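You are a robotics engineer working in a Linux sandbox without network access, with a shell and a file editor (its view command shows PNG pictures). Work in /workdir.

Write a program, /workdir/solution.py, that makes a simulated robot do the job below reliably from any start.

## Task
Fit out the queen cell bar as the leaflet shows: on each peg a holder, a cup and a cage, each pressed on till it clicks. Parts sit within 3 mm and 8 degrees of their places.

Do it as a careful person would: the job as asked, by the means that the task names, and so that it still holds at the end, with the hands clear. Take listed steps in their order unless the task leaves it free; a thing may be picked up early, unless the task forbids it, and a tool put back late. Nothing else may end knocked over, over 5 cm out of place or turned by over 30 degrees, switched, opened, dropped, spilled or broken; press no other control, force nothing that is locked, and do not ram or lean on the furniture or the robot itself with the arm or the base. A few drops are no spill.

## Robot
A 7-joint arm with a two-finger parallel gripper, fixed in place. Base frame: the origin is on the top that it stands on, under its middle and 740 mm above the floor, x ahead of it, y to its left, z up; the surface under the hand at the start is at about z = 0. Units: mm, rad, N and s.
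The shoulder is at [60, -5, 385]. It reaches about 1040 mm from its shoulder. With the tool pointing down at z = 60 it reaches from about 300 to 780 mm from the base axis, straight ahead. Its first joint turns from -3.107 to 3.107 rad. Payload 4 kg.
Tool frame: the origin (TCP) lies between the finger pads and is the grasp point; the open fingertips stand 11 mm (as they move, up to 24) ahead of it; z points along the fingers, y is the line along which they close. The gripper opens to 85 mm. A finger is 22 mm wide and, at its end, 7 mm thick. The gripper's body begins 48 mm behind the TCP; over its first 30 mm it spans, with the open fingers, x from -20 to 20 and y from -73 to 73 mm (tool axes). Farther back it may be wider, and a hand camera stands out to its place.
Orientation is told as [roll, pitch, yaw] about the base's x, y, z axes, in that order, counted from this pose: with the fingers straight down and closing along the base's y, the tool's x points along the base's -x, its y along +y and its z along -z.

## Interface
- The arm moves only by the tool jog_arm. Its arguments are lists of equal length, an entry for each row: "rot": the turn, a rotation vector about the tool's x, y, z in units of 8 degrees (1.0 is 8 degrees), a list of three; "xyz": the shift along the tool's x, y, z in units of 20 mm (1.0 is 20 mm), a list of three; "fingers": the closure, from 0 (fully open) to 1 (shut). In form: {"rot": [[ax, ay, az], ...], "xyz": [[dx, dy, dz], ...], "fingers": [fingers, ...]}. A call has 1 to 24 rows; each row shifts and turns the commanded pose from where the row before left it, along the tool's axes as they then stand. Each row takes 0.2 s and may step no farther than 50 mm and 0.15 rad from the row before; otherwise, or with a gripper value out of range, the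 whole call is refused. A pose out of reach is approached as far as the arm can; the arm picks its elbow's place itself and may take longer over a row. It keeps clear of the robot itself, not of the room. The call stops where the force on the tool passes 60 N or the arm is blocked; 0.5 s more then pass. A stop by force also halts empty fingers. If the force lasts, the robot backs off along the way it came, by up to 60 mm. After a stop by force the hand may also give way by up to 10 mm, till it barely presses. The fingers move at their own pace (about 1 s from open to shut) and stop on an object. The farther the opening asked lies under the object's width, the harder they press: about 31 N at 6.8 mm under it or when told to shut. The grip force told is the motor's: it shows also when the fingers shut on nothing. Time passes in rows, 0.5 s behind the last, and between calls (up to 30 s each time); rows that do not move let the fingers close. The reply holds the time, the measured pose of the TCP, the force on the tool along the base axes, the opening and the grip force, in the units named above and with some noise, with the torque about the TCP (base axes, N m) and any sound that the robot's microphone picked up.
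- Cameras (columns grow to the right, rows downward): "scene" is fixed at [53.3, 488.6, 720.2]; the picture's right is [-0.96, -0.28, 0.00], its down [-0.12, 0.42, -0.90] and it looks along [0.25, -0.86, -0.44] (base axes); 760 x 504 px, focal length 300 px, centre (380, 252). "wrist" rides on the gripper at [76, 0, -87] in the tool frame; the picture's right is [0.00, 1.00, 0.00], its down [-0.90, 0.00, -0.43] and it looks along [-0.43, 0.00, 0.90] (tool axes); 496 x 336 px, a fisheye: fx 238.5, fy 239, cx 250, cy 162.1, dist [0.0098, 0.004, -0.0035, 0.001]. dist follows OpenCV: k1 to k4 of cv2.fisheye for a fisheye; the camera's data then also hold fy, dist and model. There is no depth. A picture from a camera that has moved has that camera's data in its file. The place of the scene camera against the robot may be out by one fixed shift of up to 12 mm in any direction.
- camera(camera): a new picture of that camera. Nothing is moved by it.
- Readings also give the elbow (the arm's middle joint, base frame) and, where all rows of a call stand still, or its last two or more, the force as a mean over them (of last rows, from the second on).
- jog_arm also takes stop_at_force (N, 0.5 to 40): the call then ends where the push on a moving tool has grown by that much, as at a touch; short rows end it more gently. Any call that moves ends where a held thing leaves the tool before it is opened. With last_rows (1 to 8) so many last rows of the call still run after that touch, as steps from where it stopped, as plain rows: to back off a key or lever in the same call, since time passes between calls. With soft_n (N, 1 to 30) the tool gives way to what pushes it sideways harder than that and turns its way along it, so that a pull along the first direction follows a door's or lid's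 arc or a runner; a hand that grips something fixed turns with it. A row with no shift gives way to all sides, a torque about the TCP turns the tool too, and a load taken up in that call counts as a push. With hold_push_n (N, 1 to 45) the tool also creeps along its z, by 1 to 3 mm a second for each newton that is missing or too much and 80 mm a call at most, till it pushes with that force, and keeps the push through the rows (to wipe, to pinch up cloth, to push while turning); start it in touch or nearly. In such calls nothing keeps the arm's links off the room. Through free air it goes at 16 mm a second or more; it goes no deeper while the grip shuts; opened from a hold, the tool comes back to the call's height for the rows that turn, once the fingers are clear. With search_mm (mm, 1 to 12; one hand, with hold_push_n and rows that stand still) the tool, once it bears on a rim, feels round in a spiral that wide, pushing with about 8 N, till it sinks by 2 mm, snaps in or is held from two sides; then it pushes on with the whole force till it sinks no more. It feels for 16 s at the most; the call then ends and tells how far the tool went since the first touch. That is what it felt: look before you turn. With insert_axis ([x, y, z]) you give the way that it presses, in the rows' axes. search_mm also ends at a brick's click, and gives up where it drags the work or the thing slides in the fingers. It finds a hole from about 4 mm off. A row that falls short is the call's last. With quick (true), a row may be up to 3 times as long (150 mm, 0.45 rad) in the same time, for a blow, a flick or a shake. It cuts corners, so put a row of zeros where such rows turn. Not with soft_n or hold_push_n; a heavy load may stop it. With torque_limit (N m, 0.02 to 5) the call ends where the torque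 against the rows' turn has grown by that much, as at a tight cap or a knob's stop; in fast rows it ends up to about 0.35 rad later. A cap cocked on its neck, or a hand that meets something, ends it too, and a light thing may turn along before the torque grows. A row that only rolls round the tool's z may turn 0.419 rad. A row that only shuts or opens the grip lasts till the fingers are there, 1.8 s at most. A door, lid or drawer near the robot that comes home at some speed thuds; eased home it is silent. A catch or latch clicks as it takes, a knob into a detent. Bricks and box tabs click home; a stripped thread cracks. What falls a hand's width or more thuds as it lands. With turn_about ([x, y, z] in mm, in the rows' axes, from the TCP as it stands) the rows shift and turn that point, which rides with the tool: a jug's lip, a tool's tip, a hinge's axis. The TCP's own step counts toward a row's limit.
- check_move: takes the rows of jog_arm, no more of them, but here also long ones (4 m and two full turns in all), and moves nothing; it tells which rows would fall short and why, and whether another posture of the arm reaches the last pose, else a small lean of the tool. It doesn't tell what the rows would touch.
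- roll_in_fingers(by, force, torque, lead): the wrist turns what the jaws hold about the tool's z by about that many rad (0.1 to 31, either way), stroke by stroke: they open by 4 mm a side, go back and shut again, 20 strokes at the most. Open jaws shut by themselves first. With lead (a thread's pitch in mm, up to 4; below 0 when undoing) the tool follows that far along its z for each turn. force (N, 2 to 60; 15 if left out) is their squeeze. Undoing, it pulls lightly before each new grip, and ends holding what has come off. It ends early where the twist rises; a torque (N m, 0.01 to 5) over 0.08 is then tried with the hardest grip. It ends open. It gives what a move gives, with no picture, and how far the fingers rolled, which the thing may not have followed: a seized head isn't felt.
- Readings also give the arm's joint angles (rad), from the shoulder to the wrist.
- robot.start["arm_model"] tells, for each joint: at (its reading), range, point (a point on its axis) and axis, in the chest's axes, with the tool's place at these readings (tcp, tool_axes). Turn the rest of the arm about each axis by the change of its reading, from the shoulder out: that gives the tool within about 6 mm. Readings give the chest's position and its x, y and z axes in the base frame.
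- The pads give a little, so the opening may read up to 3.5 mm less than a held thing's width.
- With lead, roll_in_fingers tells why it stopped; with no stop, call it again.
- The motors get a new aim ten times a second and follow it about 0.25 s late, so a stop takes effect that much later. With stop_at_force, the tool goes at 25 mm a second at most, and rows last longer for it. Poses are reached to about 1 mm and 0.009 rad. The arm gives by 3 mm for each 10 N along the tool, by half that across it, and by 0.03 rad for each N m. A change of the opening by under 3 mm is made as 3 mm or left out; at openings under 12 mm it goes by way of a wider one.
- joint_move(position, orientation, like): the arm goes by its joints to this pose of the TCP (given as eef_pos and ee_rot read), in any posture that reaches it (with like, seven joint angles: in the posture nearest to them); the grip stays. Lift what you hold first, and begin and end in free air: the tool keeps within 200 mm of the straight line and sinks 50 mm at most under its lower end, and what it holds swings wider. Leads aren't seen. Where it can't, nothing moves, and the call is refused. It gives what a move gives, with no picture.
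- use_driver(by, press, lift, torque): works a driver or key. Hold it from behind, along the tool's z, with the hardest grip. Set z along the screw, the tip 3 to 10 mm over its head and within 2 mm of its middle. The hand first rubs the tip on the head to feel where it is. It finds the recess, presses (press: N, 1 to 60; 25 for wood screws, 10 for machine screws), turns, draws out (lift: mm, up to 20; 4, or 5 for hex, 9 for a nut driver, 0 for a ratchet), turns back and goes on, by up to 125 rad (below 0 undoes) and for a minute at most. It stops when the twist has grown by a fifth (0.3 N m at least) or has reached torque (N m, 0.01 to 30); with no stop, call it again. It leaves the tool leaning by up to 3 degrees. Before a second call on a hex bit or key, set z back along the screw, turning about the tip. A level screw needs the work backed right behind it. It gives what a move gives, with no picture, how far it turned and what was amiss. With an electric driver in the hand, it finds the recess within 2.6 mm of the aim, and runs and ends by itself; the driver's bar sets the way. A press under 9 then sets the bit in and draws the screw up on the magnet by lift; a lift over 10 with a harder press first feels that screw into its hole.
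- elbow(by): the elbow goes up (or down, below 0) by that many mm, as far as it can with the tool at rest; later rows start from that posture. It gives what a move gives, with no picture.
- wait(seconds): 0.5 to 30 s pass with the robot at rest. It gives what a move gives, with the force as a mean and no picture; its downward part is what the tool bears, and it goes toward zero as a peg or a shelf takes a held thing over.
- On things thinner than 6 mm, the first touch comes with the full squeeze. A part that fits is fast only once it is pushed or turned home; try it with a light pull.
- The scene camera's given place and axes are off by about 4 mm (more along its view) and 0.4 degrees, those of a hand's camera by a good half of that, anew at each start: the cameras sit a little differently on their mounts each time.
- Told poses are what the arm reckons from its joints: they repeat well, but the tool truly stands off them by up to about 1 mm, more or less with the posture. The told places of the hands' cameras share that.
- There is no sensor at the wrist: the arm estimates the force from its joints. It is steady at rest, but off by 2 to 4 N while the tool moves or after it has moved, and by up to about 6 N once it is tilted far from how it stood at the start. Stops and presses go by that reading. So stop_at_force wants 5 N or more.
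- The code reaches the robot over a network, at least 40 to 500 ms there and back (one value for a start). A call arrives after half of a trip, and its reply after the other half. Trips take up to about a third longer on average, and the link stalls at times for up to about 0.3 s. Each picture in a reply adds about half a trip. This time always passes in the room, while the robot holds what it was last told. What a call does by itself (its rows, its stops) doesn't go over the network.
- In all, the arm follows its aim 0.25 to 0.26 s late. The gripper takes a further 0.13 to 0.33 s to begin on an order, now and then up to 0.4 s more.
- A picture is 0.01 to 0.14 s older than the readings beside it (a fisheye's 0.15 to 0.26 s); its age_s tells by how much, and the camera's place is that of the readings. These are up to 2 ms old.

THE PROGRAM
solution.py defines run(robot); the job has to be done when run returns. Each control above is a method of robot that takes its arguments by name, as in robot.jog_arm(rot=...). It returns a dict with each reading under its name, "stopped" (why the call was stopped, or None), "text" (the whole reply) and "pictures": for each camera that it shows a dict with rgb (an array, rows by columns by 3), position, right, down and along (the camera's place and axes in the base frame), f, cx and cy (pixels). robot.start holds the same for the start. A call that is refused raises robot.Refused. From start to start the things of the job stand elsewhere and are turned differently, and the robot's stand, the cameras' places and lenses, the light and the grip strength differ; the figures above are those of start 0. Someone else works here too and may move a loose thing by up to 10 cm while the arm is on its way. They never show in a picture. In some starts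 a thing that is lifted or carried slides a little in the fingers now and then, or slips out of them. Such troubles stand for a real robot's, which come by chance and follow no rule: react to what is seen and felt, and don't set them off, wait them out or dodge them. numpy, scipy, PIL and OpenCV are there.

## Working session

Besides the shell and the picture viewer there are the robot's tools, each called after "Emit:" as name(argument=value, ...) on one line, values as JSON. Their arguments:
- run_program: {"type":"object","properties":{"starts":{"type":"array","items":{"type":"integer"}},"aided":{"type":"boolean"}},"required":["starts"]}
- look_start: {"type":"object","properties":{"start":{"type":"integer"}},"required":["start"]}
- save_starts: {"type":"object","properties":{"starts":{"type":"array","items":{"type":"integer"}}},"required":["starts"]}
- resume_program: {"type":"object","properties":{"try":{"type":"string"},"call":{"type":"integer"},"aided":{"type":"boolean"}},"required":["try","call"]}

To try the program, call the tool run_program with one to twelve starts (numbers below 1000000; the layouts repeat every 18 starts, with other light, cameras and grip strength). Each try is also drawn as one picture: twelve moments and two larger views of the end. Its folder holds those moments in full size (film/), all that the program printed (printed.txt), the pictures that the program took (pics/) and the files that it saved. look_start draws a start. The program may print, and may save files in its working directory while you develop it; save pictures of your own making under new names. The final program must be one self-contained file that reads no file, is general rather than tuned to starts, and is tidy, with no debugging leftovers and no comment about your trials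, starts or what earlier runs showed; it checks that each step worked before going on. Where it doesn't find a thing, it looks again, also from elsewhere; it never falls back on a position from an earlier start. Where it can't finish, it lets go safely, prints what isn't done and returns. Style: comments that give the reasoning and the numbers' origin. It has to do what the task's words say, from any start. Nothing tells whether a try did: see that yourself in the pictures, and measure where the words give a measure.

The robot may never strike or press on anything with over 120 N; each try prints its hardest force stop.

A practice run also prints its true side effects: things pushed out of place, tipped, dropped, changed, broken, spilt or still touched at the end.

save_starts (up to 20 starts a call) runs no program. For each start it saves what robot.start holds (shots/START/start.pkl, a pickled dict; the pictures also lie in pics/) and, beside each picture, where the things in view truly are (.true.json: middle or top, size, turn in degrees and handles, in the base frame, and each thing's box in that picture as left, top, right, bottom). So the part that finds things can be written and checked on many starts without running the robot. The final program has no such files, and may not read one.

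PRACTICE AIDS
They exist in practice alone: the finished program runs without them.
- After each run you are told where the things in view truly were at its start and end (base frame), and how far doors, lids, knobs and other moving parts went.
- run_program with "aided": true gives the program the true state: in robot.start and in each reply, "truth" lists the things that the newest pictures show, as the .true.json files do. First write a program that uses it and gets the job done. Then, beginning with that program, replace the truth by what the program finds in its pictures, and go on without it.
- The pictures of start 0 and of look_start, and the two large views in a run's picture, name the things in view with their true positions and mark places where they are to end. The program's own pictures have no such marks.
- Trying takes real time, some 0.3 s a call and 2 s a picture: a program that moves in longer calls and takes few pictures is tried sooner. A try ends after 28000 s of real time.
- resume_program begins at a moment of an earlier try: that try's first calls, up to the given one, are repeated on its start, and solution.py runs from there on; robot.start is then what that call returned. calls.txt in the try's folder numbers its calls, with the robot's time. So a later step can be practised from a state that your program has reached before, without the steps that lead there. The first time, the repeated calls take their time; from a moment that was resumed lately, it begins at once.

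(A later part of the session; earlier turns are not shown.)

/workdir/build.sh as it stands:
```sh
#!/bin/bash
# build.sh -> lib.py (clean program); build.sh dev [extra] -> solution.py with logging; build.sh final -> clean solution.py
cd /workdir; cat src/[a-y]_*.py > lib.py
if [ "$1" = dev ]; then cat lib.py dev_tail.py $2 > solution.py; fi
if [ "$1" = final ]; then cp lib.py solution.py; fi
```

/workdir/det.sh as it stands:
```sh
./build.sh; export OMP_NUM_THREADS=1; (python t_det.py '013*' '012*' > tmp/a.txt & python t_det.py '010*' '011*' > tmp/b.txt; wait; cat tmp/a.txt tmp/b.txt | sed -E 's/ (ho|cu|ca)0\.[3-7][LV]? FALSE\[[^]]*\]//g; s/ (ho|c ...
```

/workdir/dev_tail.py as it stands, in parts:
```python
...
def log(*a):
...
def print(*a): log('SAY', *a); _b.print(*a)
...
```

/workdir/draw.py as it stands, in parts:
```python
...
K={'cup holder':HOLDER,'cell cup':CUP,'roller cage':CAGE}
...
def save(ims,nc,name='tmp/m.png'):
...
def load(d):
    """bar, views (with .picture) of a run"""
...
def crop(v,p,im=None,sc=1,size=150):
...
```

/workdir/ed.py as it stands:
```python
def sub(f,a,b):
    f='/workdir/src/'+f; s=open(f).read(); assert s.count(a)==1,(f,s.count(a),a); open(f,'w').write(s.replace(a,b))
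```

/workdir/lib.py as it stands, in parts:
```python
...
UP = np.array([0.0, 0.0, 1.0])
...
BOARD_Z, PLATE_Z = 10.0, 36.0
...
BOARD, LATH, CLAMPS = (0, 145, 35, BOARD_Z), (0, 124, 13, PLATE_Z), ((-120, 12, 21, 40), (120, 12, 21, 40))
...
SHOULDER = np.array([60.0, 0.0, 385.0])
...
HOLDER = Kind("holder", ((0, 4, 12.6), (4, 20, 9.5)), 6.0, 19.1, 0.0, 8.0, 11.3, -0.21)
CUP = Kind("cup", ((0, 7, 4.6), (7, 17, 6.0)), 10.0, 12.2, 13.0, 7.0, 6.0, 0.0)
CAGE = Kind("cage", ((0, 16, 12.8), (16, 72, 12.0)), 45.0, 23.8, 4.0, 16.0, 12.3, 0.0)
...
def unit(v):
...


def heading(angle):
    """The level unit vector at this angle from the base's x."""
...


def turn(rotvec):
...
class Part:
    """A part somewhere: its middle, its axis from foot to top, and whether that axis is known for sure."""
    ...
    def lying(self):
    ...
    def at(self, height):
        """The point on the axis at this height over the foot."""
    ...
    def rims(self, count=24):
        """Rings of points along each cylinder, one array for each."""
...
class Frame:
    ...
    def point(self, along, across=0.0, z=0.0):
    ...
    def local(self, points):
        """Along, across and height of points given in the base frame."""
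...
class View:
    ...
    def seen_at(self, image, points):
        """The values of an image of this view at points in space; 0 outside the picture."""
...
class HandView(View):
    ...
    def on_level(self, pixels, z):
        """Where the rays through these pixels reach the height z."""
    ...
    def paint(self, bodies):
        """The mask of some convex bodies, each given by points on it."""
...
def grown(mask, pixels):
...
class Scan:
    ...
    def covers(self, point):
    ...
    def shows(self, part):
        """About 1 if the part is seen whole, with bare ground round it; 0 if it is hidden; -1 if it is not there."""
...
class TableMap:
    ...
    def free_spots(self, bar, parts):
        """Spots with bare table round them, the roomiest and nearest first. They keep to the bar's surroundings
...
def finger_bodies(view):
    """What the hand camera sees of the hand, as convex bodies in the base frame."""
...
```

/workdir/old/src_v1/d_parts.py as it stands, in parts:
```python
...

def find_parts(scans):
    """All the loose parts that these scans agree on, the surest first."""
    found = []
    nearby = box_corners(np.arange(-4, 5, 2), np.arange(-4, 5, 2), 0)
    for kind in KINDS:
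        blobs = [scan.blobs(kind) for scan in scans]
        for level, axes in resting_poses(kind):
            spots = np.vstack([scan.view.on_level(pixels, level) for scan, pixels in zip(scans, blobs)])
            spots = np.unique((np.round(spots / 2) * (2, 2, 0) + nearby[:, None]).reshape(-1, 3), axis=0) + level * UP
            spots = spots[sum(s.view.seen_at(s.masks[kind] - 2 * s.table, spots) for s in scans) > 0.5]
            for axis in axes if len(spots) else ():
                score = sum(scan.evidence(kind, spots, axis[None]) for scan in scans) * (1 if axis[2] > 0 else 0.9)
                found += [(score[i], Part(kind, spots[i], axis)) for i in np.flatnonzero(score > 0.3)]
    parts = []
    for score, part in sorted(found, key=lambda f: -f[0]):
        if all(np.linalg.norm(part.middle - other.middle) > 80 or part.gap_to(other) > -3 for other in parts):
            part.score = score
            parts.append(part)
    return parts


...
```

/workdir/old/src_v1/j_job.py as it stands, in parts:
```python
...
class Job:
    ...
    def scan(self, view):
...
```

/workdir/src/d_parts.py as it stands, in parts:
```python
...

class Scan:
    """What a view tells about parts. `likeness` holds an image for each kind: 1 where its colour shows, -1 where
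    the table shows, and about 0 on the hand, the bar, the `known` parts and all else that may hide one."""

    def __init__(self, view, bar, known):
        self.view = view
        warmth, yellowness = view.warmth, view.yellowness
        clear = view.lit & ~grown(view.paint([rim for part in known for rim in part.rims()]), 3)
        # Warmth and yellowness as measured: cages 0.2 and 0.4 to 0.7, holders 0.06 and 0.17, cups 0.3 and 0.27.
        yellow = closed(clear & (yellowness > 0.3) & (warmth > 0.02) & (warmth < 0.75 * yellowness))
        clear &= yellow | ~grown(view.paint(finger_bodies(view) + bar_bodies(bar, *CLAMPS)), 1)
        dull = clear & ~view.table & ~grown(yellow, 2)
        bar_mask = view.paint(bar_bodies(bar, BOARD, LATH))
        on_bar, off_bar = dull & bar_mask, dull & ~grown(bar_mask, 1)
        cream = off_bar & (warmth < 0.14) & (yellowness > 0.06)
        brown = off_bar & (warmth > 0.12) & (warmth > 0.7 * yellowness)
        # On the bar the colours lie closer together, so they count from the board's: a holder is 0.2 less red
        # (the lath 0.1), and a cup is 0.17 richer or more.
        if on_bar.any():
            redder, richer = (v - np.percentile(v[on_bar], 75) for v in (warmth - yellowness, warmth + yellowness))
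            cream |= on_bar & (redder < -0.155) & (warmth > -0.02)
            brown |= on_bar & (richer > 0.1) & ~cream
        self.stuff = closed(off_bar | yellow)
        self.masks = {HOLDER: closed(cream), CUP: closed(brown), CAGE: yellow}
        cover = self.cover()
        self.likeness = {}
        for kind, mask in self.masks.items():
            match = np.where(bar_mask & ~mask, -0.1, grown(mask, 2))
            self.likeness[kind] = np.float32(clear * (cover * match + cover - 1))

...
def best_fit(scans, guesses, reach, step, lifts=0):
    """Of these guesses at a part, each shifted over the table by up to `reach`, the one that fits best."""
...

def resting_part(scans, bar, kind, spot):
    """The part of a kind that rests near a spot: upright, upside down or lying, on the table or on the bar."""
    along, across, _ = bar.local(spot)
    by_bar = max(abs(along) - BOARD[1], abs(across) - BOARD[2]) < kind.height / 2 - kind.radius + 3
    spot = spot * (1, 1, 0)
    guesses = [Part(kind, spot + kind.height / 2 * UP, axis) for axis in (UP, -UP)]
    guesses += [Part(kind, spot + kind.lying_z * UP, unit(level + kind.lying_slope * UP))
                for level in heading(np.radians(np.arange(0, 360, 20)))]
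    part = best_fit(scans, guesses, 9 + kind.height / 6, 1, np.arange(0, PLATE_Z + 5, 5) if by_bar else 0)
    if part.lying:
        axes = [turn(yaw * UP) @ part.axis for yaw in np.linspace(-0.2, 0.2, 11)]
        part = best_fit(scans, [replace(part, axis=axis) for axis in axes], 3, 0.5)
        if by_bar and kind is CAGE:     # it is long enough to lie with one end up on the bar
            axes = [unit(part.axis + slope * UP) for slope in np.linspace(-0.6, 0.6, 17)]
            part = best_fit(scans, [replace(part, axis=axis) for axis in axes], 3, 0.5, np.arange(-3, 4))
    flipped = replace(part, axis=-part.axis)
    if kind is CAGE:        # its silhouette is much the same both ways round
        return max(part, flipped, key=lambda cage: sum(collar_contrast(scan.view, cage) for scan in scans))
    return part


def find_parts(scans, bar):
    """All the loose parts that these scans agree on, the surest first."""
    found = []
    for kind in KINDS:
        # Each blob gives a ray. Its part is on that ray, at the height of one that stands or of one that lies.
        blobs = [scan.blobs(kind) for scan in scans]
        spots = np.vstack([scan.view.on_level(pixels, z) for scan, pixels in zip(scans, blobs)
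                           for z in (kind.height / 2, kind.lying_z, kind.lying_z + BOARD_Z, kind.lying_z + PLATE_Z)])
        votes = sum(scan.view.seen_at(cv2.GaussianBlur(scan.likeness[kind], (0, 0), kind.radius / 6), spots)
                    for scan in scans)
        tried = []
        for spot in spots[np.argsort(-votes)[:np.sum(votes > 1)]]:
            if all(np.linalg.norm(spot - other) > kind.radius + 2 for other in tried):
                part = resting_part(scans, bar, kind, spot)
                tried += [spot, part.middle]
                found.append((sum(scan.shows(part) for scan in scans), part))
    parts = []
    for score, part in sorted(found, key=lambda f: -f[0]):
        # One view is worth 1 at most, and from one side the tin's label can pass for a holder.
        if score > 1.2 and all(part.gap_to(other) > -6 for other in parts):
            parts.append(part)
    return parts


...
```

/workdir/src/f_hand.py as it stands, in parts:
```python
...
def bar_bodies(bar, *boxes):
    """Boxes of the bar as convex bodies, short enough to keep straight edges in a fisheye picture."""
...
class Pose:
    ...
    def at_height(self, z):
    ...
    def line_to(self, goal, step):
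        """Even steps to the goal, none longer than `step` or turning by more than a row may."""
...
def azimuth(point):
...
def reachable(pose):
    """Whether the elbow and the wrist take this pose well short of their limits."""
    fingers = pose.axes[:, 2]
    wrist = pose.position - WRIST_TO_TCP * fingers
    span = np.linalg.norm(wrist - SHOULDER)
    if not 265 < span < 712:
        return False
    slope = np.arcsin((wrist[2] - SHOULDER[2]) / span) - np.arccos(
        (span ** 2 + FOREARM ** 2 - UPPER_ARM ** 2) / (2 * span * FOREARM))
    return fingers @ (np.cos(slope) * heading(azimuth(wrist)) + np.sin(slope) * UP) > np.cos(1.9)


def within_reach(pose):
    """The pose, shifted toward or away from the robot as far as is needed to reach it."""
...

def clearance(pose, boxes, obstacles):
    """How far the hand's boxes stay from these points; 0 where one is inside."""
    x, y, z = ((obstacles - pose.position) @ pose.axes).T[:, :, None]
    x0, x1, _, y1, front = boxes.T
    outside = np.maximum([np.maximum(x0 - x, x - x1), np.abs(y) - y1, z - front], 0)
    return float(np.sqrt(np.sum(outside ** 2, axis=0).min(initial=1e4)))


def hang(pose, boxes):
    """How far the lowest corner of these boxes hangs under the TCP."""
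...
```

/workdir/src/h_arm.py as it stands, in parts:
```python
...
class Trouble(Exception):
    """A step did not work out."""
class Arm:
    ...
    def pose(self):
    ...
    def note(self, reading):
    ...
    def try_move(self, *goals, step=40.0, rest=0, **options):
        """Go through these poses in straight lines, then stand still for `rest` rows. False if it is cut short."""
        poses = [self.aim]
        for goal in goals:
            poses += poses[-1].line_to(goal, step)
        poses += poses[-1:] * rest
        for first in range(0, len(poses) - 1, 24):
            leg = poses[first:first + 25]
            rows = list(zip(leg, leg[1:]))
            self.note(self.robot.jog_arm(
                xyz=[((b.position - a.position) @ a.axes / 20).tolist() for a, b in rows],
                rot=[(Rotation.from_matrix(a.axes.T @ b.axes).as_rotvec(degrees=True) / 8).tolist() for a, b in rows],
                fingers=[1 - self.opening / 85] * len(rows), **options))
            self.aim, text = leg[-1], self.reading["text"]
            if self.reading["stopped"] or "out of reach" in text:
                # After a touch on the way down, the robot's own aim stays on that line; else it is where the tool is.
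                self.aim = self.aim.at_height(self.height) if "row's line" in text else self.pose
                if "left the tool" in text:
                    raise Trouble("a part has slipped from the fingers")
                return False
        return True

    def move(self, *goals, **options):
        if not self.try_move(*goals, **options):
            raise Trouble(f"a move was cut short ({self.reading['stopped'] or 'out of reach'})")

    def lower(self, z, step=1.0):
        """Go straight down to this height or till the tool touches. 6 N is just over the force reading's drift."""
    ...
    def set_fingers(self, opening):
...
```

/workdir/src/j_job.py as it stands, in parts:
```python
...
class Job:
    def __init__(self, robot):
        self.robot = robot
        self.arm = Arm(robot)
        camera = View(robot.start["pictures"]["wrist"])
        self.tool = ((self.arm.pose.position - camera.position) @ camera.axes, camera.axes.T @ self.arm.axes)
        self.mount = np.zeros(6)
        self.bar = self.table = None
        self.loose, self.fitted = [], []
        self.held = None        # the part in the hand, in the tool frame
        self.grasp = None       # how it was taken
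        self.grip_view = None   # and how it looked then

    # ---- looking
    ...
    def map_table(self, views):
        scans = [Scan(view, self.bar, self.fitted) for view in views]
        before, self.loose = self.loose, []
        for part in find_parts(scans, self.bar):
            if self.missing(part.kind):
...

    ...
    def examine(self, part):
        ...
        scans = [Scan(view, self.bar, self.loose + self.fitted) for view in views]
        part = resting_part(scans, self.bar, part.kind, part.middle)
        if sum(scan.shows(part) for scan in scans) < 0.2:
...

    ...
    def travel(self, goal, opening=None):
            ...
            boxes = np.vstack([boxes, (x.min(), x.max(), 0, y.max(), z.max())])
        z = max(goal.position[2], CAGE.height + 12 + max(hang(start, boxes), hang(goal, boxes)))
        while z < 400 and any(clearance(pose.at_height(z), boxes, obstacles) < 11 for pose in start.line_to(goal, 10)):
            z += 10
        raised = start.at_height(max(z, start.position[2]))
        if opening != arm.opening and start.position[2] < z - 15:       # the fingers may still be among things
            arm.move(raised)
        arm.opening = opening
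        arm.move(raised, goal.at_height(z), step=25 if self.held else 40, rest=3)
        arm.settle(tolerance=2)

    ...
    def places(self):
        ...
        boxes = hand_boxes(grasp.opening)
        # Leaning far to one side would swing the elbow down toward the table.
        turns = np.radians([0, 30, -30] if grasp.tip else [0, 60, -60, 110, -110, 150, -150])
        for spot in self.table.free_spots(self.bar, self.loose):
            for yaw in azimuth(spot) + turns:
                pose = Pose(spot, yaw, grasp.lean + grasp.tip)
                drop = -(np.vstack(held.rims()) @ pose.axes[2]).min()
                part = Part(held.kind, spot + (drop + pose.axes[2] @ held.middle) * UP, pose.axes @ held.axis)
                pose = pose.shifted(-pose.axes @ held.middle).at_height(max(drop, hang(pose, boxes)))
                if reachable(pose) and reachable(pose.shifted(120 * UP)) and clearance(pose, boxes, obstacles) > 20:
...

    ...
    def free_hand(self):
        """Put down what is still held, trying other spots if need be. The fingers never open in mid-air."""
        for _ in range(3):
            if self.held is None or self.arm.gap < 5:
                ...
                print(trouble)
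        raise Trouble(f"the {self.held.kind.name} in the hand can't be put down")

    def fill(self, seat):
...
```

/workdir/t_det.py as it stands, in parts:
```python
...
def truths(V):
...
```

```bash
cd /workdir && python - <<'E'
from ed import sub
sub('f_hand.py','''    return fingers @ (np.cos(slope) * heading(azimuth(wrist)) + np.sin(slope) * UP) > np.cos(1.9)
''','''    forearm = np.cos(slope) * heading(azimuth(wrist)) + np.sin(slope) * UP
    bend = np.arccos(min(fingers @ forearm, 1))
    # Rather than roll its forearm far for a sideways lean, the arm swings its elbow out, where it may meet a wall.
    return bend < 1.9 and abs(fingers @ heading(azimuth(wrist) + np.pi / 2)) < 0.03 + 0.5 * np.sin(bend)
''')
sub('f_hand.py','''def clearance(pose''','''def route(start, goal, z):
    """The corners of a way at this height or over it. The hand turns and crosses the table upright, and leans
    only at the ends: leaning and turning at once would swing the elbow out."""
    ends = [pose.at_height(max(z, pose.position[2])) for pose in (start, goal)]
    return [ends[0], *(within_reach(replace(end, lean=0)) for end in ends if abs(end.lean) > 0.05), ends[1]]


def poses_along(corners, step):
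    return [corners[0], *(pose for a, b in zip(corners, corners[1:]) for pose in a.line_to(b, step))]


def clearance(pose''')
sub('h_arm.py','''        poses = [self.aim]
        for goal in goals:
            poses += poses[-1].line_to(goal, step)
''','''        poses = poses_along([self.aim, *goals], step)
''')
sub('h_arm.py','''            raise Trouble(f"a move was cut short ({self.reading['stopped'] or 'out of reach'})")
''','''            why = self.reading["stopped"] or "out of reach"
            self.note(self.robot.elbow(by=200))     # the arm may have lowered it in trying
            raise Trouble(f"a move was cut short ({why})")
''')
sub('j_job.py','''        z = max(goal.position[2], CAGE.height + 12 + max(hang(start, boxes), hang(goal, boxes)))
        while z < 400 and any(clearance(pose.at_height(z), boxes, obstacles) < 11 for pose in start.line_to(goal, 10)):
            z += 10
        raised = start.at_height(max(z, start.position[2]))
        if opening != arm.opening and start.position[2] < z - 15:       # the fingers may still be among things
            arm.move(raised)
        arm.opening = opening
        arm.move(raised, goal.at_height(z), step=25 if self.held else 40, rest=3)
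''','''        z = CAGE.height + 12 + max(hang(pose, boxes) for pose in poses_along(route(start, goal, 0), 40))
        while z < 400 and any(clearance(pose, boxes, obstacles) < 11 for pose in poses_along(route(start, goal, z), 10)):
            z += 10
        if opening != arm.opening and start.position[2] < z - 15:       # the fingers may still be among things
            arm.move(start.at_height(z))
        arm.opening = opening
        arm.move(*route(start, goal, z), step=25 if self.held else 40, rest=3)
''')
sub('j_job.py','''        # Leaning far to one side would swing the elbow down toward the table.
        turns = np.radians([0, 30, -30] if grasp.tip else [0, 60, -60, 110, -110, 150, -150])
        for spot in self.table.free_spots(self.bar, self.loose):
            for yaw in azimuth(spot) + turns:
''','''        for spot in self.table.free_spots(self.bar, self.loose):
            # The steep lean of a quarter turn folds the elbow up to its limit, unless the arm is well stretched.
            if grasp.tip and np.linalg.norm((spot - SHOULDER)[:2]) < 560:
                continue
            for yaw in azimuth(spot) + np.radians([0, 30, -30, 70, -70, 110, -110, 150, -150]):
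''')
sub('j_job.py','''        """Put down what is still held, trying other spots if need be. The fingers never open in mid-air."""
''','''        """Put down what is still held: on a free spot, or failing that on whatever is under the hand."""
''')
sub('j_job.py','''        raise Trouble(f"the {self.held.kind.name} in the hand can't be put down")
''','''        self.held = None
        self.arm.lower(0, step=5)
        self.arm.set_fingers(self.grasp.opening)
''')
# vision
sub('d_parts.py','''        cream = off_bar & (warmth < 0.14) & (yellowness > 0.06)
''','''        # A small holder's yellowness is thinned by the table round it; the leaflet's paper has up to 0.1.
        large = grown(cv2.erode(np.uint8(~view.table), np.ones((41, 41))), 30)
        cream = off_bar & (warmth < 0.14) & (yellowness > np.where(large, 0.125, 0.06))
''')
sub('d_parts.py','''            brown |= on_bar & (richer > 0.1) & ~cream
''','''            brown |= on_bar & ((richer > 0.1) | dark_on_board(view, bar)) & ~cream
''')
sub('d_parts.py','''class Scan:''','''def dark_on_board(view, bar):
    """The board looks the same all along, so where it is darker than 20 mm to either side, something is on it."""
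    mask = view.paint(bar_bodies(bar, BOARD)) & ~grown(view.paint(bar_bodies(bar, LATH, *CLAMPS)), 1)
    points = view.on_level(np.argwhere(mask)[:, ::-1], BOARD_Z)
    light = cv2.GaussianBlur(view.rgb[..., 0], (0, 0), 1)
    before, here, after = (view.seen_at(light, points + shift * heading(bar.yaw)) for shift in (-20, 0, 20))
    mask[mask] = here < 0.86 * np.minimum(before, after)
    return mask


class Scan:''')
s=open('src/d_parts.py').read()
a=s.index('def resting_part'); b=s.index('    flipped = ')
s=s[:a]+'''def resting_part(scans, kind, spot):
    """The part of a kind that rests near a spot: upright, upside down, lying or leaning."""
    spot, reach, levels = spot * (1, 1, 0), 9 + kind.height / 6, heading(np.radians(np.arange(0, 360, 20)))
    guesses = [Part(kind, spot + kind.height / 2 * UP, axis) for axis in (UP, -UP)]
    guesses += [Part(kind, spot + kind.lying_z * UP, axis) for axis in unit(levels + kind.lying_slope * UP)]
    part = best_fit(scans, guesses, reach, 1)
    # Unless the table shows all round it, it may rest on something or lean against it.
    ring = (np.array([[part.at(0)], [part.at(kind.height)]]) + (kind.radius + 6) * levels) * (1, 1, 0)
    propped = np.max([scan.view.seen_at(scan.view.table, ring) for scan in scans], axis=0).min() < 0.5
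    if propped:
        guesses += [replace(guesses[-1], axis=unit(level + up)) for level in levels[::2] for up in (UP, -UP)]
        part = best_fit(scans, guesses, reach, 1, np.arange(0, PLATE_Z + 5, 5))
    if part.lying:
        axes = [turn(yaw * UP) @ part.axis for yaw in np.linspace(-0.32, 0.32, 17)]
        part = best_fit(scans, [replace(part, axis=axis) for axis in axes], 3, 0.5)
        if propped:
            axes = [unit(part.axis + slope * UP) for slope in np.linspace(-0.5, 0.5, 15)]
            part = best_fit(scans, [replace(part, axis=axis) for axis in axes], 3, 0.5, np.arange(-3, 4))
'''+s[b:]
s=s.replace('resting_part(scans, bar, kind, spot)','resting_part(scans, kind, spot)').replace('def find_parts(scans, bar)','def find_parts(scans)')
open('src/d_parts.py','w').write(s)
sub('j_job.py','find_parts(scans, self.bar)','find_parts(scans)')
sub('j_job.py','resting_part(scans, self.bar, ','resting_part(scans, ')
E
./build.sh; cat t_det.py t_ex.py
```

```text
from draw import *
import time,sys,glob
def truths(V):
    T={}
    for v in V:
        for t in v.truth:
            if t['name'] in K and all(np.linalg.norm(np.array(k)-t['centre'])>5 for k in T): T[tuple(t['centre'])]=t
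    return list(T.values())
def cls(a): return 'U' if a>.9 else 'V' if a<-.9 else 'L'
def report(name,bar,V):
    t0=time.time(); S=[Scan(v,bar,[]) for v in V]; t1=time.time(); T=truths(V); parts=find_parts(S,bar); out=[];hit=0
    for p in parts:
        d,t=min(((np.linalg.norm(p.middle-t['centre']),t) for t in T),key=lambda x:x[0])
        ok=d<8 and K[t['name']] is p.kind; hit+=ok
        if ok: t['hit']=1
        c=cls(np.cos(np.radians(t['tilt'])))
        out.append(f"{p.kind.name[:2]}{sum(s.shows(p) for s in S):.1f}"+cls(p.axis[2]).strip('U')+(f"/{d:.0f}"+('' if c==cls(p.axis[2]) else '!'+c) if ok else f" FALSE{p.middle.round()}"))
    print(name,hit,len(T),f'{t1-t0:.0f}+{time.time()-t1:.0f}s',' '.join(out),[(t['name'],t['centre']) for t in T if 'hit' not in t])
if __name__=='__main__':
  for d in sorted(sum((glob.glob('runs/'+a) for a in sys.argv[1:]),[])):
    bar,V=load(d)
    if '013' in d: report(d[5:],bar,[v for v in V if v.who.endswith('experiment>look_from>look')])
    else: report(d[5:],bar,V[:11])
from t_det import *
ims=[]
for d in sys.argv[1:]:
    bar,V=load(d); S=[Scan(v,bar,[]) for v in V if v.who.endswith('experiment>look_from>look') and v.position[2]>250]
    parts=find_parts(S,bar); T=truths([s.view for s in S])
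    for p in parts:
        C=[Scan(v,bar,[]) for v in V if v.who.endswith('experiment>look') and np.linalg.norm((v.tool_position-50*v.tool_axes[:,0]-p.middle)[:2])<12]
        if not C: print('  none',p.kind.name,p.middle,round(p.score,1)); continue
        t=min(T,key=lambda t:np.linalg.norm(p.middle-t['centre']))
        r=resting_part(C,bar,p.kind,p.middle,9,1); sc=best_fit.scores; ax=np.array([g.axis for g in resting_poses(p.kind,p.middle)])
        q=examined(C,bar,p)
        print(p.kind.name,round(p.score,1),t['centre'],t['tilt'],'err',q.middle-t['centre'],'tilt',round(np.degrees(np.arccos(q.axis[2]))),'survey',round(np.degrees(np.arccos(np.clip(p.axis@q.axis,-1,1)))),'best',round(sc.max()),'margin',round(sc.max()-sc[ax@r.axis<0.5].max(),1),[round(c.view.position[2]) for c in C],np.array(examined.vote) if p.kind is CAGE else '')
        for c in (C*3)[:3]:
            im=canvas(c.view,4); part(im,c.view,q,4); 
            cv2.circle(im,tuple(((c.view.project(q.at(0))+.5)*4).astype(int)),3,(0,0,255),-1)
            ims.append(crop(c.view,q,im,4,125))
save(ims,12)
```

```bash
cd /workdir && sed -i 's/find_parts(S,bar)/find_parts(S)/' t_det.py && time bash det.sh
```

```text
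012_start12 12 12 0+37s ca6.0/0 ho4.2/1 ho3.2/1 []
012_start13 12 12 0+28s cu6.0/1 cu5.7/1 ca2.9/1 cu2.9L/3!U []
012_start14 12 12 0+23s ho6.1/0 cu4.4/1 ca2.8/1 []
012_start15 12 12 0+41s ca7.8/1 ca5.6/1 cu2.7/2 []
012_start16 12 12 0+36s cu6.7/1 cu6.0L/3!U ca4.8/1 ho4.7L/5!U cu2.2/1 []
012_start17 12 12 0+42s ho5.9/2 cu5.1/1 ca4.9/3 []
013_start0 12 12 0+89s cu6.3L/1 ca5.3L/1 ho1.8L/1 []
013_start12 12 12 0+70s ho6.4L/1 ca5.5L/1 ho3.1L/3 cu2.1L/5 []
013_start16 12 12 0+91s ho7.2L/1 ho4.3L/6!U ca3.7L/5 cu2.7L/0 []
013_start9 11 12 0+79s cu6.9L/0 ho5.8/1 ho4.4L/4 ho2.8L/7 [('cell cup', [-728.0, 125.0, -734.0])]
010_start0 12 12 0+41s cu7.0/1 cu4.6/2 ho2.6/1 []
010_start2 12 12 0+41s cu6.0/1 ho4.9/0 ho3.6/1 []
010_start3 12 12 0+28s ca6.6/1 ho5.8/1 cu4.0/1 []
010_start4 12 12 0+30s cu6.9/2 ho5.1/2 cu4.7/3 []
010_start5 12 12 0+37s ho5.6/1 ca4.5/1 ho4.0L/5!U cu2.8/1 ho2.2/0 []
010_start6 12 12 0+54s ca7.1/1 ho5.8/1 ho2.3L/3!U []
011_start10 12 12 0+44s ho5.6/1 cu5.4L/3!U ca3.7/1 []
011_start11 12 12 0+34s ca7.1/0 ho5.8/0 cu3.5/1 []
011_start2 12 12 0+44s ho5.6/1 ho4.8/1 ho3.5/1 []
011_start7 11 12 0+43s ca6.5/3 cu5.3/1 ca3.0L FALSE[207.  20.  19.] [('roller cage', [199.0, 22.0, 36.0])]
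011_start8 12 12 0+41s ho7.1/1 ca5.9/1 cu3.1L/0!U []
011_start9 12 12 0+38s ca7.1/0 ho5.0L/6!U cu3.0/2 []
real	9m5.197s
user	16m45.575s
sys	0m5.275s
```

```bash
cd /workdir && cat > t_ex.py <<'E'
from t_det import *
def fitted(bar,V):
    return [Part(K[t['name']],np.array(t['centre']),UP) for t in truths(V) if t['centre'][2] in (46,58,76)]
def groups(V):
    G=[]
    for v in V:
        if v.who.endswith('experiment>look') or 'examine' in v.who:
            c=v.tool_position-50*v.tool_axes[:,0]
            if G and len(G[-1][1])<3 and np.linalg.norm((G[-1][0]-c)[:2])<12: G[-1][1].append(v)
            else: G.append((c,[v]))
    return G
if __name__=='__main__':
  for d in sorted(sum((glob.glob('runs/'+a) for a in sys.argv[1:]),[])):
    bar,V=load(d); out=[]
    for c,W in groups(V):
        T=truths(W); t=min(T,key=lambda t:np.linalg.norm((c-t['centre'])[:2]))
        if np.linalg.norm((c-t['centre'])[:2])>25: continue
        S=[Scan(v,bar,fitted(bar,W)) for v in W]; q=resting_part(S,K[t['name']],np.array(t['centre'])+(3,-3,0)); tilt=round(np.degrees(np.arccos(q.axis[2])))
        e=np.linalg.norm(q.middle-t['centre']); sh=sum(s.shows(q) for s in S)
        out.append(f"{q.kind.name[:2]}{t['tilt']}"+(f"(@{W[0].call} {t['centre']} ->{tilt} {(q.middle-t['centre']).round(1)} sh{sh:.1f} n{len(W)})" if e>2.5 or abs(tilt-t['tilt'])>12 or sh<.6 else ''))
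    print(d[5:],' '.join(out))
E
export OMP_NUM_THREADS=1; python t_ex.py '013*' > tmp/a.txt & python t_ex.py '01[45]*' '020*'; wait; cat tmp/a.txt
cat > t1.py <<'E'
from t_ex import *
for d,a,b in (('020_start1034',262,280),('020_start1034',262,295),('020_start1001',104,120)):
    bar,V=load(d); W=[v for v in V if a<v.call<b]; S=[Scan(v,bar,fitted(bar,W)) for v in W]
    print(d,[(p.kind.name,p.middle,p.axis,round(sum(s.shows(p) for s in S),1)) for p in find_parts(S) if not p.ready])
E
python t1.py
```

```text
014_start12 ho0
014_start15 
015_start0 
015_start15 
015_start3 
015_start4 ho0 ho0
015_start5 ho102 ho0 cu0 cu0 cu0 cu0 cu0 cu0
015_start6 ho0 ho180 ho102 ho0
020_start1001 ho42 ho42 ho42 ho42 ho42 ho42
020_start1007 ho0 ho0 cu90
020_start1015 ho0 cu0 ca90 ca90 ca0
020_start1034 ho0 cu0
020_start1061 ho0 ho0 cu0 cu90
020_start1077 ho0 ho102
013_start0 ho102 cu90 ca91 ho102 cu90 ca90 ho180 cu180 ca91 ho102 cu90 ca91
013_start12 ho102 cu0 ca90 ho0 cu0 ca91 ho102 cu79 ca91 ho102 cu90 ca90(@254 [208.0, 203.0, 12.0] ->51 [1.5 0.5 0.3] sh0.8 n1)
013_start16 ho102 cu90 ca90 cu90 ca90 ho102 cu90 ca99 ho102 cu80 ca90
013_start9 cu90 ca0 ho102(@193 [487.0, -79.0, 11.0] ->0 [-1. -3.  4.] sh1.6 n3) ca90 ho102 cu90 ca90 ho102 cu90 ca90
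020_start1034 [('cup', array([421.66,  39.18,  18.5 ]), array([0., 0., 1.]), np.float64(1.4))]
020_start1034 [('cup', array([423.78,  37.89,  20.  ]), array([-0.95,  0.3 ,  0.07]), np.float64(1.3))]
020_start1001 [('holder', array([ 566.77, -154.79,   18.3 ]), array([0.08, 0.86, 0.51]), np.float64(1.3))]
```

```bash
cd /workdir && cat > t1.py <<'E'
from t_ex import *
ims=[]
for d,a,b,p in (('020_start1034',262,295,Part(CUP,np.array([423,39,18.5]),UP)),('020_start1001',104,136,Part(HOLDER,np.array([568,-156,16.]),unit(np.array([0,.67,.74]))))):
    bar,V=load(d); W=[v for v in V if a<v.call<b]; S=[Scan(v,bar,fitted(bar,W)) for v in W]; S=[s for s in S if s.covers(p.middle)][:12]
    print([(s.view.call,round(s.shows(p),1)) for s in S])
    S+=S[:12-len(S)]
    ims+=[crop(s.view,p,size=130) for s in S]+[crop(s.view,p,np.uint8(np.dstack([s.likeness[p.kind]*127+128]*3)),size=130) for s in S]
save(ims,12)
E
python t1.py | sed 's/np.float64//g'
```

```text
[(265, (0.0)), (267, (0.1)), (269, (0.0)), (271, (0.4)), (273, (0.0)), (275, (0.4)), (277, (0.1)), (279, (0.3)), (281, (0.0)), (285, (0.2)), (287, (0.0)), (289, (0.0))]
[(107, (0.5)), (115, (0.0)), (117, (0.5)), (119, (0.5)), (121, (0.0)), (125, (0.0)), (127, (0.0)), (129, (0.5)), (131, (0.6)), (135, (0.6))]
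```

View /workdir/tmp/m.png

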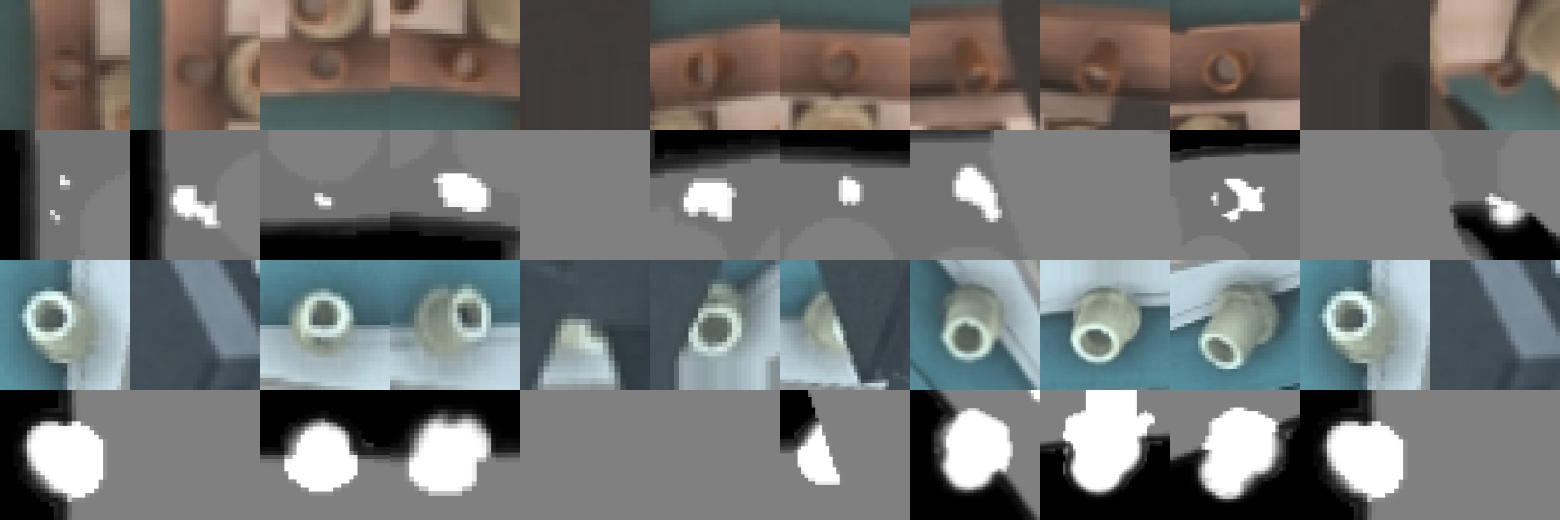

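```bash
cd /workdir && cat > t1.py <<'E'
from t_ex import *
def dark(view,bar):
    mask = view.paint(bar_bodies(bar, BOARD)) & ~grown(view.paint(bar_bodies(bar, LATH, *CLAMPS)), 1)
    points = view.on_level(np.argwhere(mask)[:, ::-1], BOARD_Z)
    light = cv2.GaussianBlur(view.rgb, (0, 0), 1)
    before, here, after = (view.seen_at(light, points + shift * heading(bar.yaw)) for shift in (-20, 0, 20))
    out=np.zeros(mask.shape); out[mask]=np.log((np.minimum(before, after)+1e-3)/here).max(1); return out*~view.table
ims=[]
for d,calls in (('020_start1034',(265,269,271,277,285)),('020_start1077',(7,9,15,19,23)),('020_start1001',(7,9,15,19,23))):
    bar,V=load(d)
    for v in V:
        if v.call in calls:
            a,c=np.meshgrid(np.arange(-150,150,.8),np.arange(-40,40,.8)); P=bar.point(a,c,10)
            k=v.seen_at(dark(v,bar),P); im=np.uint8(v.seen_at(v.picture['rgb'],P))
            ims+=[im,np.uint8(np.dstack([k>.06,k>.1,k>.15])*255)]
save(ims,4)
E
python t1.py
```

```text
(no output)
```

View /workdir/tmp/m.png

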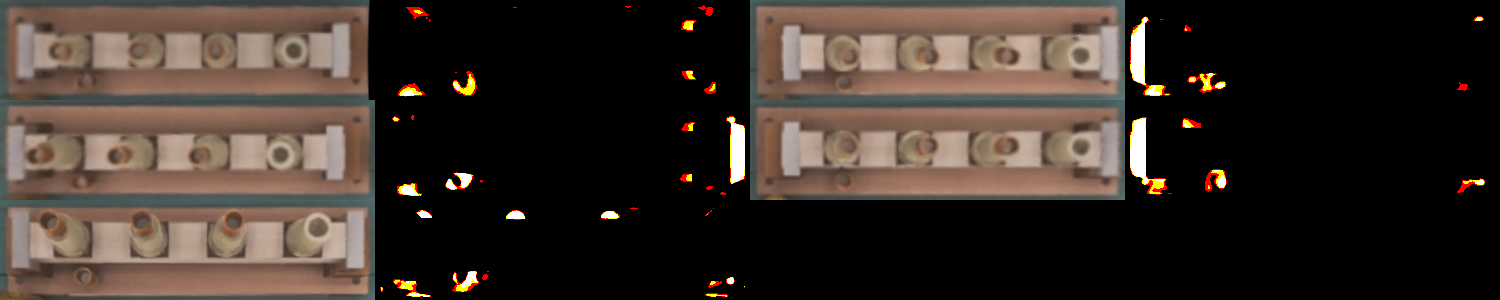

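```bash
cd /workdir && python - <<'E'
from ed import sub
s=open('src/d_parts.py').read()
a=s.index('def dark_on_board'); b=s.index('class Scan')
s=s[:a]+'''def odd_on_board(view, bar, clear):
    """Between the clamps the board looks the same all along, within 5 %. Where it doesn't, something is on it."""
    mask = clear & view.paint(bar_bodies(bar, (0, 100, *BOARD[2:]))) & ~view.paint(bar_bodies(bar, LATH))
    points = view.on_level(np.argwhere(mask)[:, ::-1], BOARD_Z)
    beside = np.array([points + shift * heading(bar.yaw) for shift in (-30, -20, 0, 20, 30)])
    rgb = cv2.GaussianBlur(view.rgb, (0, 0), 1)
    usual = np.median(np.where(view.seen_at(mask, beside)[..., None] > 0.99, view.seen_at(rgb, beside), rgb[mask]), 0)
    mask[mask] = np.abs(rgb[mask] / usual - 1).max(axis=1) > 0.08
    return mask


'''+s[b:]
a=s.index('def resting_part'); b=s.index('    if part.lying:')
s=s[:a]+'''def resting_part(scans, kind, spot, propped):
    """The part of a kind that rests near a spot: upright, upside down or lying. If it may be `propped`,
    it is also sought aslant and up to the height of the bar."""
    spot, levels = spot * (1, 1, 0), heading(np.radians(np.arange(0, 360, 20)))
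    axes = [*levels + kind.lying_slope * UP, *levels[::2] + UP, *levels[::2] - UP] if propped else (
        levels + kind.lying_slope * UP)
    guesses = [Part(kind, spot + kind.height / 2 * UP, axis) for axis in (UP, -UP)]
    guesses += [Part(kind, spot + kind.lying_z * UP, unit(axis)) for axis in axes]
    part = best_fit(scans, guesses, 9 + kind.height / 6, 1, np.arange(0, PLATE_Z + 5, 5) if propped else 0)
'''+s[b:]
s=s.replace('''    axes = [*levels + kind.lying_slope * UP, *levels[::2] + UP, *levels[::2] - UP] if propped else (
        levels + kind.lying_slope * UP)
''','''    slants = [*levels[::2] + UP, *levels[::2] - UP] if propped else []
''').replace('for axis in axes]\n    part = best_fit(scans, guesses','for axis in [*levels + kind.lying_slope * UP, *slants]]\n    part = best_fit(scans, guesses')
s=s.replace('def find_parts(scans)','''def stands_free(scans, part):
    """Whether the table shows all round a part, in one view or another."""
    ends = np.array([[part.at(0)], [part.at(part.kind.height)]]) * (1, 1, 0)
    rings = ends + (part.kind.radius + 5) * heading(np.radians(np.arange(0, 360, 20)))
    ring = rings[np.sum((rings - ends) * (ends - ends[::-1]), axis=-1) >= 0]        # the outer half of each
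    return np.max([scan.view.seen_at(scan.view.table, ring) for scan in scans], axis=0).min() > 0.5


def find_parts(scans, bar)''')
s=s.replace('''                part = resting_part(scans, kind, spot)
''','''                along, across, _ = bar.local(spot)
                from_board = max(abs(along) - BOARD[1], abs(across) - BOARD[2])
                part = resting_part(scans, kind, spot, propped=from_board < kind.height / 2 - kind.radius + 3)
''').replace('dark_on_board(view, bar)','odd_on_board(view, bar, on_bar)')
open('src/d_parts.py','w').write(s)
sub('j_job.py','find_parts(scans)','find_parts(scans, self.bar)')
sub('j_job.py','''        part = resting_part(scans, part.kind, part.middle)
''','''        on_table = resting_part(scans, part.kind, part.middle, propped=False)
        part = on_table if stands_free(scans, on_table) else resting_part(scans, part.kind, part.middle, propped=True)
''')
E
./build.sh; sed -i 's/find_parts(S)/find_parts(S,bar)/' t_det.py; sed -i "s/q=resting_part(S,K\[t\['name'\]\],np.array(t\['centre'\])+(3,-3,0));/a=(S,K[t['name']],np.array(t['centre'])+(3,-3,0)); q=resting_part(*a,False); fr=stands_free(S,q); q=q if fr else resting_part(*a,True);/; s/{t\['tilt'\]}\"+/{t['tilt']}{'' if fr else 'P'}\"+/" t_ex.py
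export OMP_NUM_THREADS=1; python t_ex.py '013*' > tmp/a.txt & python t_ex.py '01[45]*' '020*'; wait; cat tmp/a.txt
cat > t1.py <<'E'
from t_ex import *
for d,a,b in (('020_start1034',262,280),('020_start1034',262,295),('020_start1001',104,120),('020_start1001',104,136),('020_start1007',101,117),('020_start1007',234,250),('020_start1061',82,98),('020_start1015',349,365)):
    bar,V=load(d); W=[v for v in V if a<v.call<b]; S=[Scan(v,bar,fitted(bar,W)) for v in W]
    print(d,[(p.kind.name,p.middle,p.axis,round(sum(s.shows(p) for s in S),1)) for p in find_parts(S,bar) if not p.ready])
E
python t1.py; time bash det.sh
```

```text
014_start12 ho0
014_start15 
015_start0 
015_start15 
015_start3 
015_start4 ho0 ho0
015_start5 ho102 ho0 cu0 cu0 cu0 cu0 cu0 cu0
015_start6 ho0 ho180 ho102 ho0
020_start1001 ho42P ho42P ho42P ho42P ho42P ho42P
020_start1007 ho0P ho0 cu90
020_start1015 ho0 cu0 ca90 ca90 ca0
020_start1034 ho0 cu0
020_start1061 ho0P ho0 cu0 cu90
020_start1077 ho0 ho102
013_start0 ho102P cu90 ca91P ho102P cu90P ca90 ho180P cu180 ca91P ho102P cu90P ca91P
013_start12 ho102P cu0 ca90 ho0 cu0 ca91 ho102 cu79 ca91 ho102P cu90P ca90P(@254 [208.0, 203.0, 12.0] ->51 [1.5 0.5 0.3] sh0.8 n1)
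013_start16 ho102P cu90 ca90P cu90 ca90P ho102 cu90 ca99P ho102 cu80 ca90P
013_start9 cu90 ca0 ho102P(@193 [487.0, -79.0, 11.0] ->0 [-1. -3.  4.] sh1.6 n3) ca90 ho102P cu90P(@214 [467.0, 137.0, 15.0] ->98 [ 0.  1. -3.] sh1.0 n3) ca90P ho102 cu90 ca90
020_start1034 [('cup', array([421.97,  39.27,  20.  ]), array([ 0.37,  0.34, -0.86]), np.float64(1.3))]
020_start1034 [('cup', array([423.47,  39.77,  17.  ]), array([ 0.01, -0.51,  0.86]), np.float64(1.5))]
020_start1001 []
020_start1001 [('holder', array([ 567.55, -159.22,   10.  ]), array([-0., -0., -1.]), np.float64(2.1))]
020_start1007 [('cup', array([572.33,  87.8 ,  11.  ]), array([0.78, 0.09, 0.62]), np.float64(1.7)), ('holder', array([590.74,  86.31,  20.  ]), array([0., 0., 1.]), np.float64(1.5))]
020_start1007 [('cup', array([574.91, -31.87,   6.  ]), array([-0.77,  0.64,  0.  ]), np.float64(1.6))]
020_start1061 [('cup', array([529.42,  92.33,  12.  ]), array([-0.78, -0.61, -0.14]), np.float64(2.4)), ('holder', array([542.94,  88.18,  15.  ]), array([0., 0., 1.]), np.float64(1.7))]
020_start1015 [('cage', array([ 521.8 , -127.73,   12.3 ]), array([0.68, 0.73, 0.  ]), np.float64(3.0))]
012_start12 12 12 0+12s ca6.0/0 ho4.2/1 ho3.2/1 []
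012_start13 12 12 0+15s cu6.0/1 cu5.7/1 ca2.9/1 cu2.2/2 []
012_start14 12 12 0+15s ho6.1/0 cu4.4/1 ca2.8/1 []
012_start15 12 12 0+24s ca7.8/1 ca5.6/1 cu2.7/2 cu1.7L FALSE[357. 189.  10.] []
012_start16 12 12 0+14s cu6.7/1 ca5.1/1 cu5.0L/4!U cu2.2/1 []
012_start17 12 12 0+19s ho5.9/2 cu5.1/1 ca4.9/3 []
013_start0 12 12 0+40s cu6.3L/1 ca5.3L/1 ho1.9L/1 []
013_start12 12 12 0+21s ho6.3L/1 ca5.5L/1 cu2.3L/5 []
013_start16 12 12 0+50s ho7.0L/1 cu4.2L/1 cu2.8L FALSE[426.  87.  11.] cu2.7L/0 []
013_start9 10 12 0+33s cu6.3L/1 cu5.6L/2 ho2.8L FALSE[484. -87.  11.] cu2.1L FALSE[453. 138.   3.] cu1.9L FALSE[480.  82.  14.] [('cup holder', [487.0, -79.0, 11.0]), ('cell cup', [-728.0, 125.0, -734.0])]
010_start0 12 12 0+23s cu7.0/1 cu4.6/2 ho2.6/1 []
010_start2 12 12 0+19s cu6.0/1 ho4.9/0 ho3.6/1 []
010_start3 12 12 0+13s ca6.6/1 ho5.8/1 cu4.0/1 []
010_start4 12 12 0+17s cu6.9/2 ho5.1/2 cu4.7/3 []
010_start5 12 12 0+16s ho5.6/1 ca4.5/1 cu2.8/1 ho2.2/0 []
010_start6 12 12 0+27s ca7.1/1 ho5.8/1 ho2.2/0 []
011_start10 12 12 0+22s ca6.7/0 ho5.5/1 ca3.7/1 []
011_start11 12 12 0+25s ca7.1/0 ho5.8/0 cu3.5/1 []
011_start2 12 12 0+17s ho5.6/1 ho4.8/1 ho3.5/1 []
011_start7 12 12 0+16s ca6.5/3 cu5.3/1 ca3.4/0 []
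011_start8 12 12 0+18s ho7.1/1 ca5.9/1 cu2.2/1 []
011_start9 12 12 0+22s ca7.1/0 ho4.9/0 cu3.0/2 cu1.8L FALSE[526.  80.  11.] []
real	4m10.545s
user	8m3.489s
sys	0m2.874s
```

```bash
cd /workdir && cat > t1.py <<'E'
from t_ex import *
def odd(view,bar,clear):
    mask = clear & view.paint(bar_bodies(bar, (0, 100, *BOARD[2:]))) & ~view.paint(bar_bodies(bar, LATH))
    points = view.on_level(np.argwhere(mask)[:, ::-1], BOARD_Z)
    beside = np.array([points + shift * heading(bar.yaw) for shift in (-30, -20, 0, 20, 30)])
    rgb = cv2.GaussianBlur(view.rgb, (0, 0), .8)
    usual = np.median(np.where(view.seen_at(mask, beside)[..., None] > 0.99, view.seen_at(rgb, beside), rgb[mask]), 0)
    out=np.zeros(rgb.shape); out[mask]=np.log(rgb[mask] / usual); return out
ims=[]
for d,calls in (('020_start1034',(265,269,271,277,281,285)),('020_start1061',(85,89,91,97)),('012_start15',(5,7,11,23))):
    bar,V=load(d)
    for v in V:
        if v.call in calls or v.call+1 in calls:
            a,c=np.meshgrid(np.arange(-110,110,.7),np.arange(-36,36,.7)); P=bar.point(a,c,10)
            clear=~v.table&~grown(v.paint([r for p in fitted(bar,[v]) for r in p.rims()]+finger_bodies(v)),3)
            k=v.seen_at(odd(v,bar,clear),P); im=np.uint8(v.seen_at(v.picture['rgb'],P))
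            g=lambda x:np.uint8(np.dstack([np.clip(128+x,0,255)]*3))
            ims+=[im,g(k[...,0]*500),g((k[...,0]-k[...,2])*1000)]
save(ims,6)
E
python t1.py
```

```text
(no output)
```

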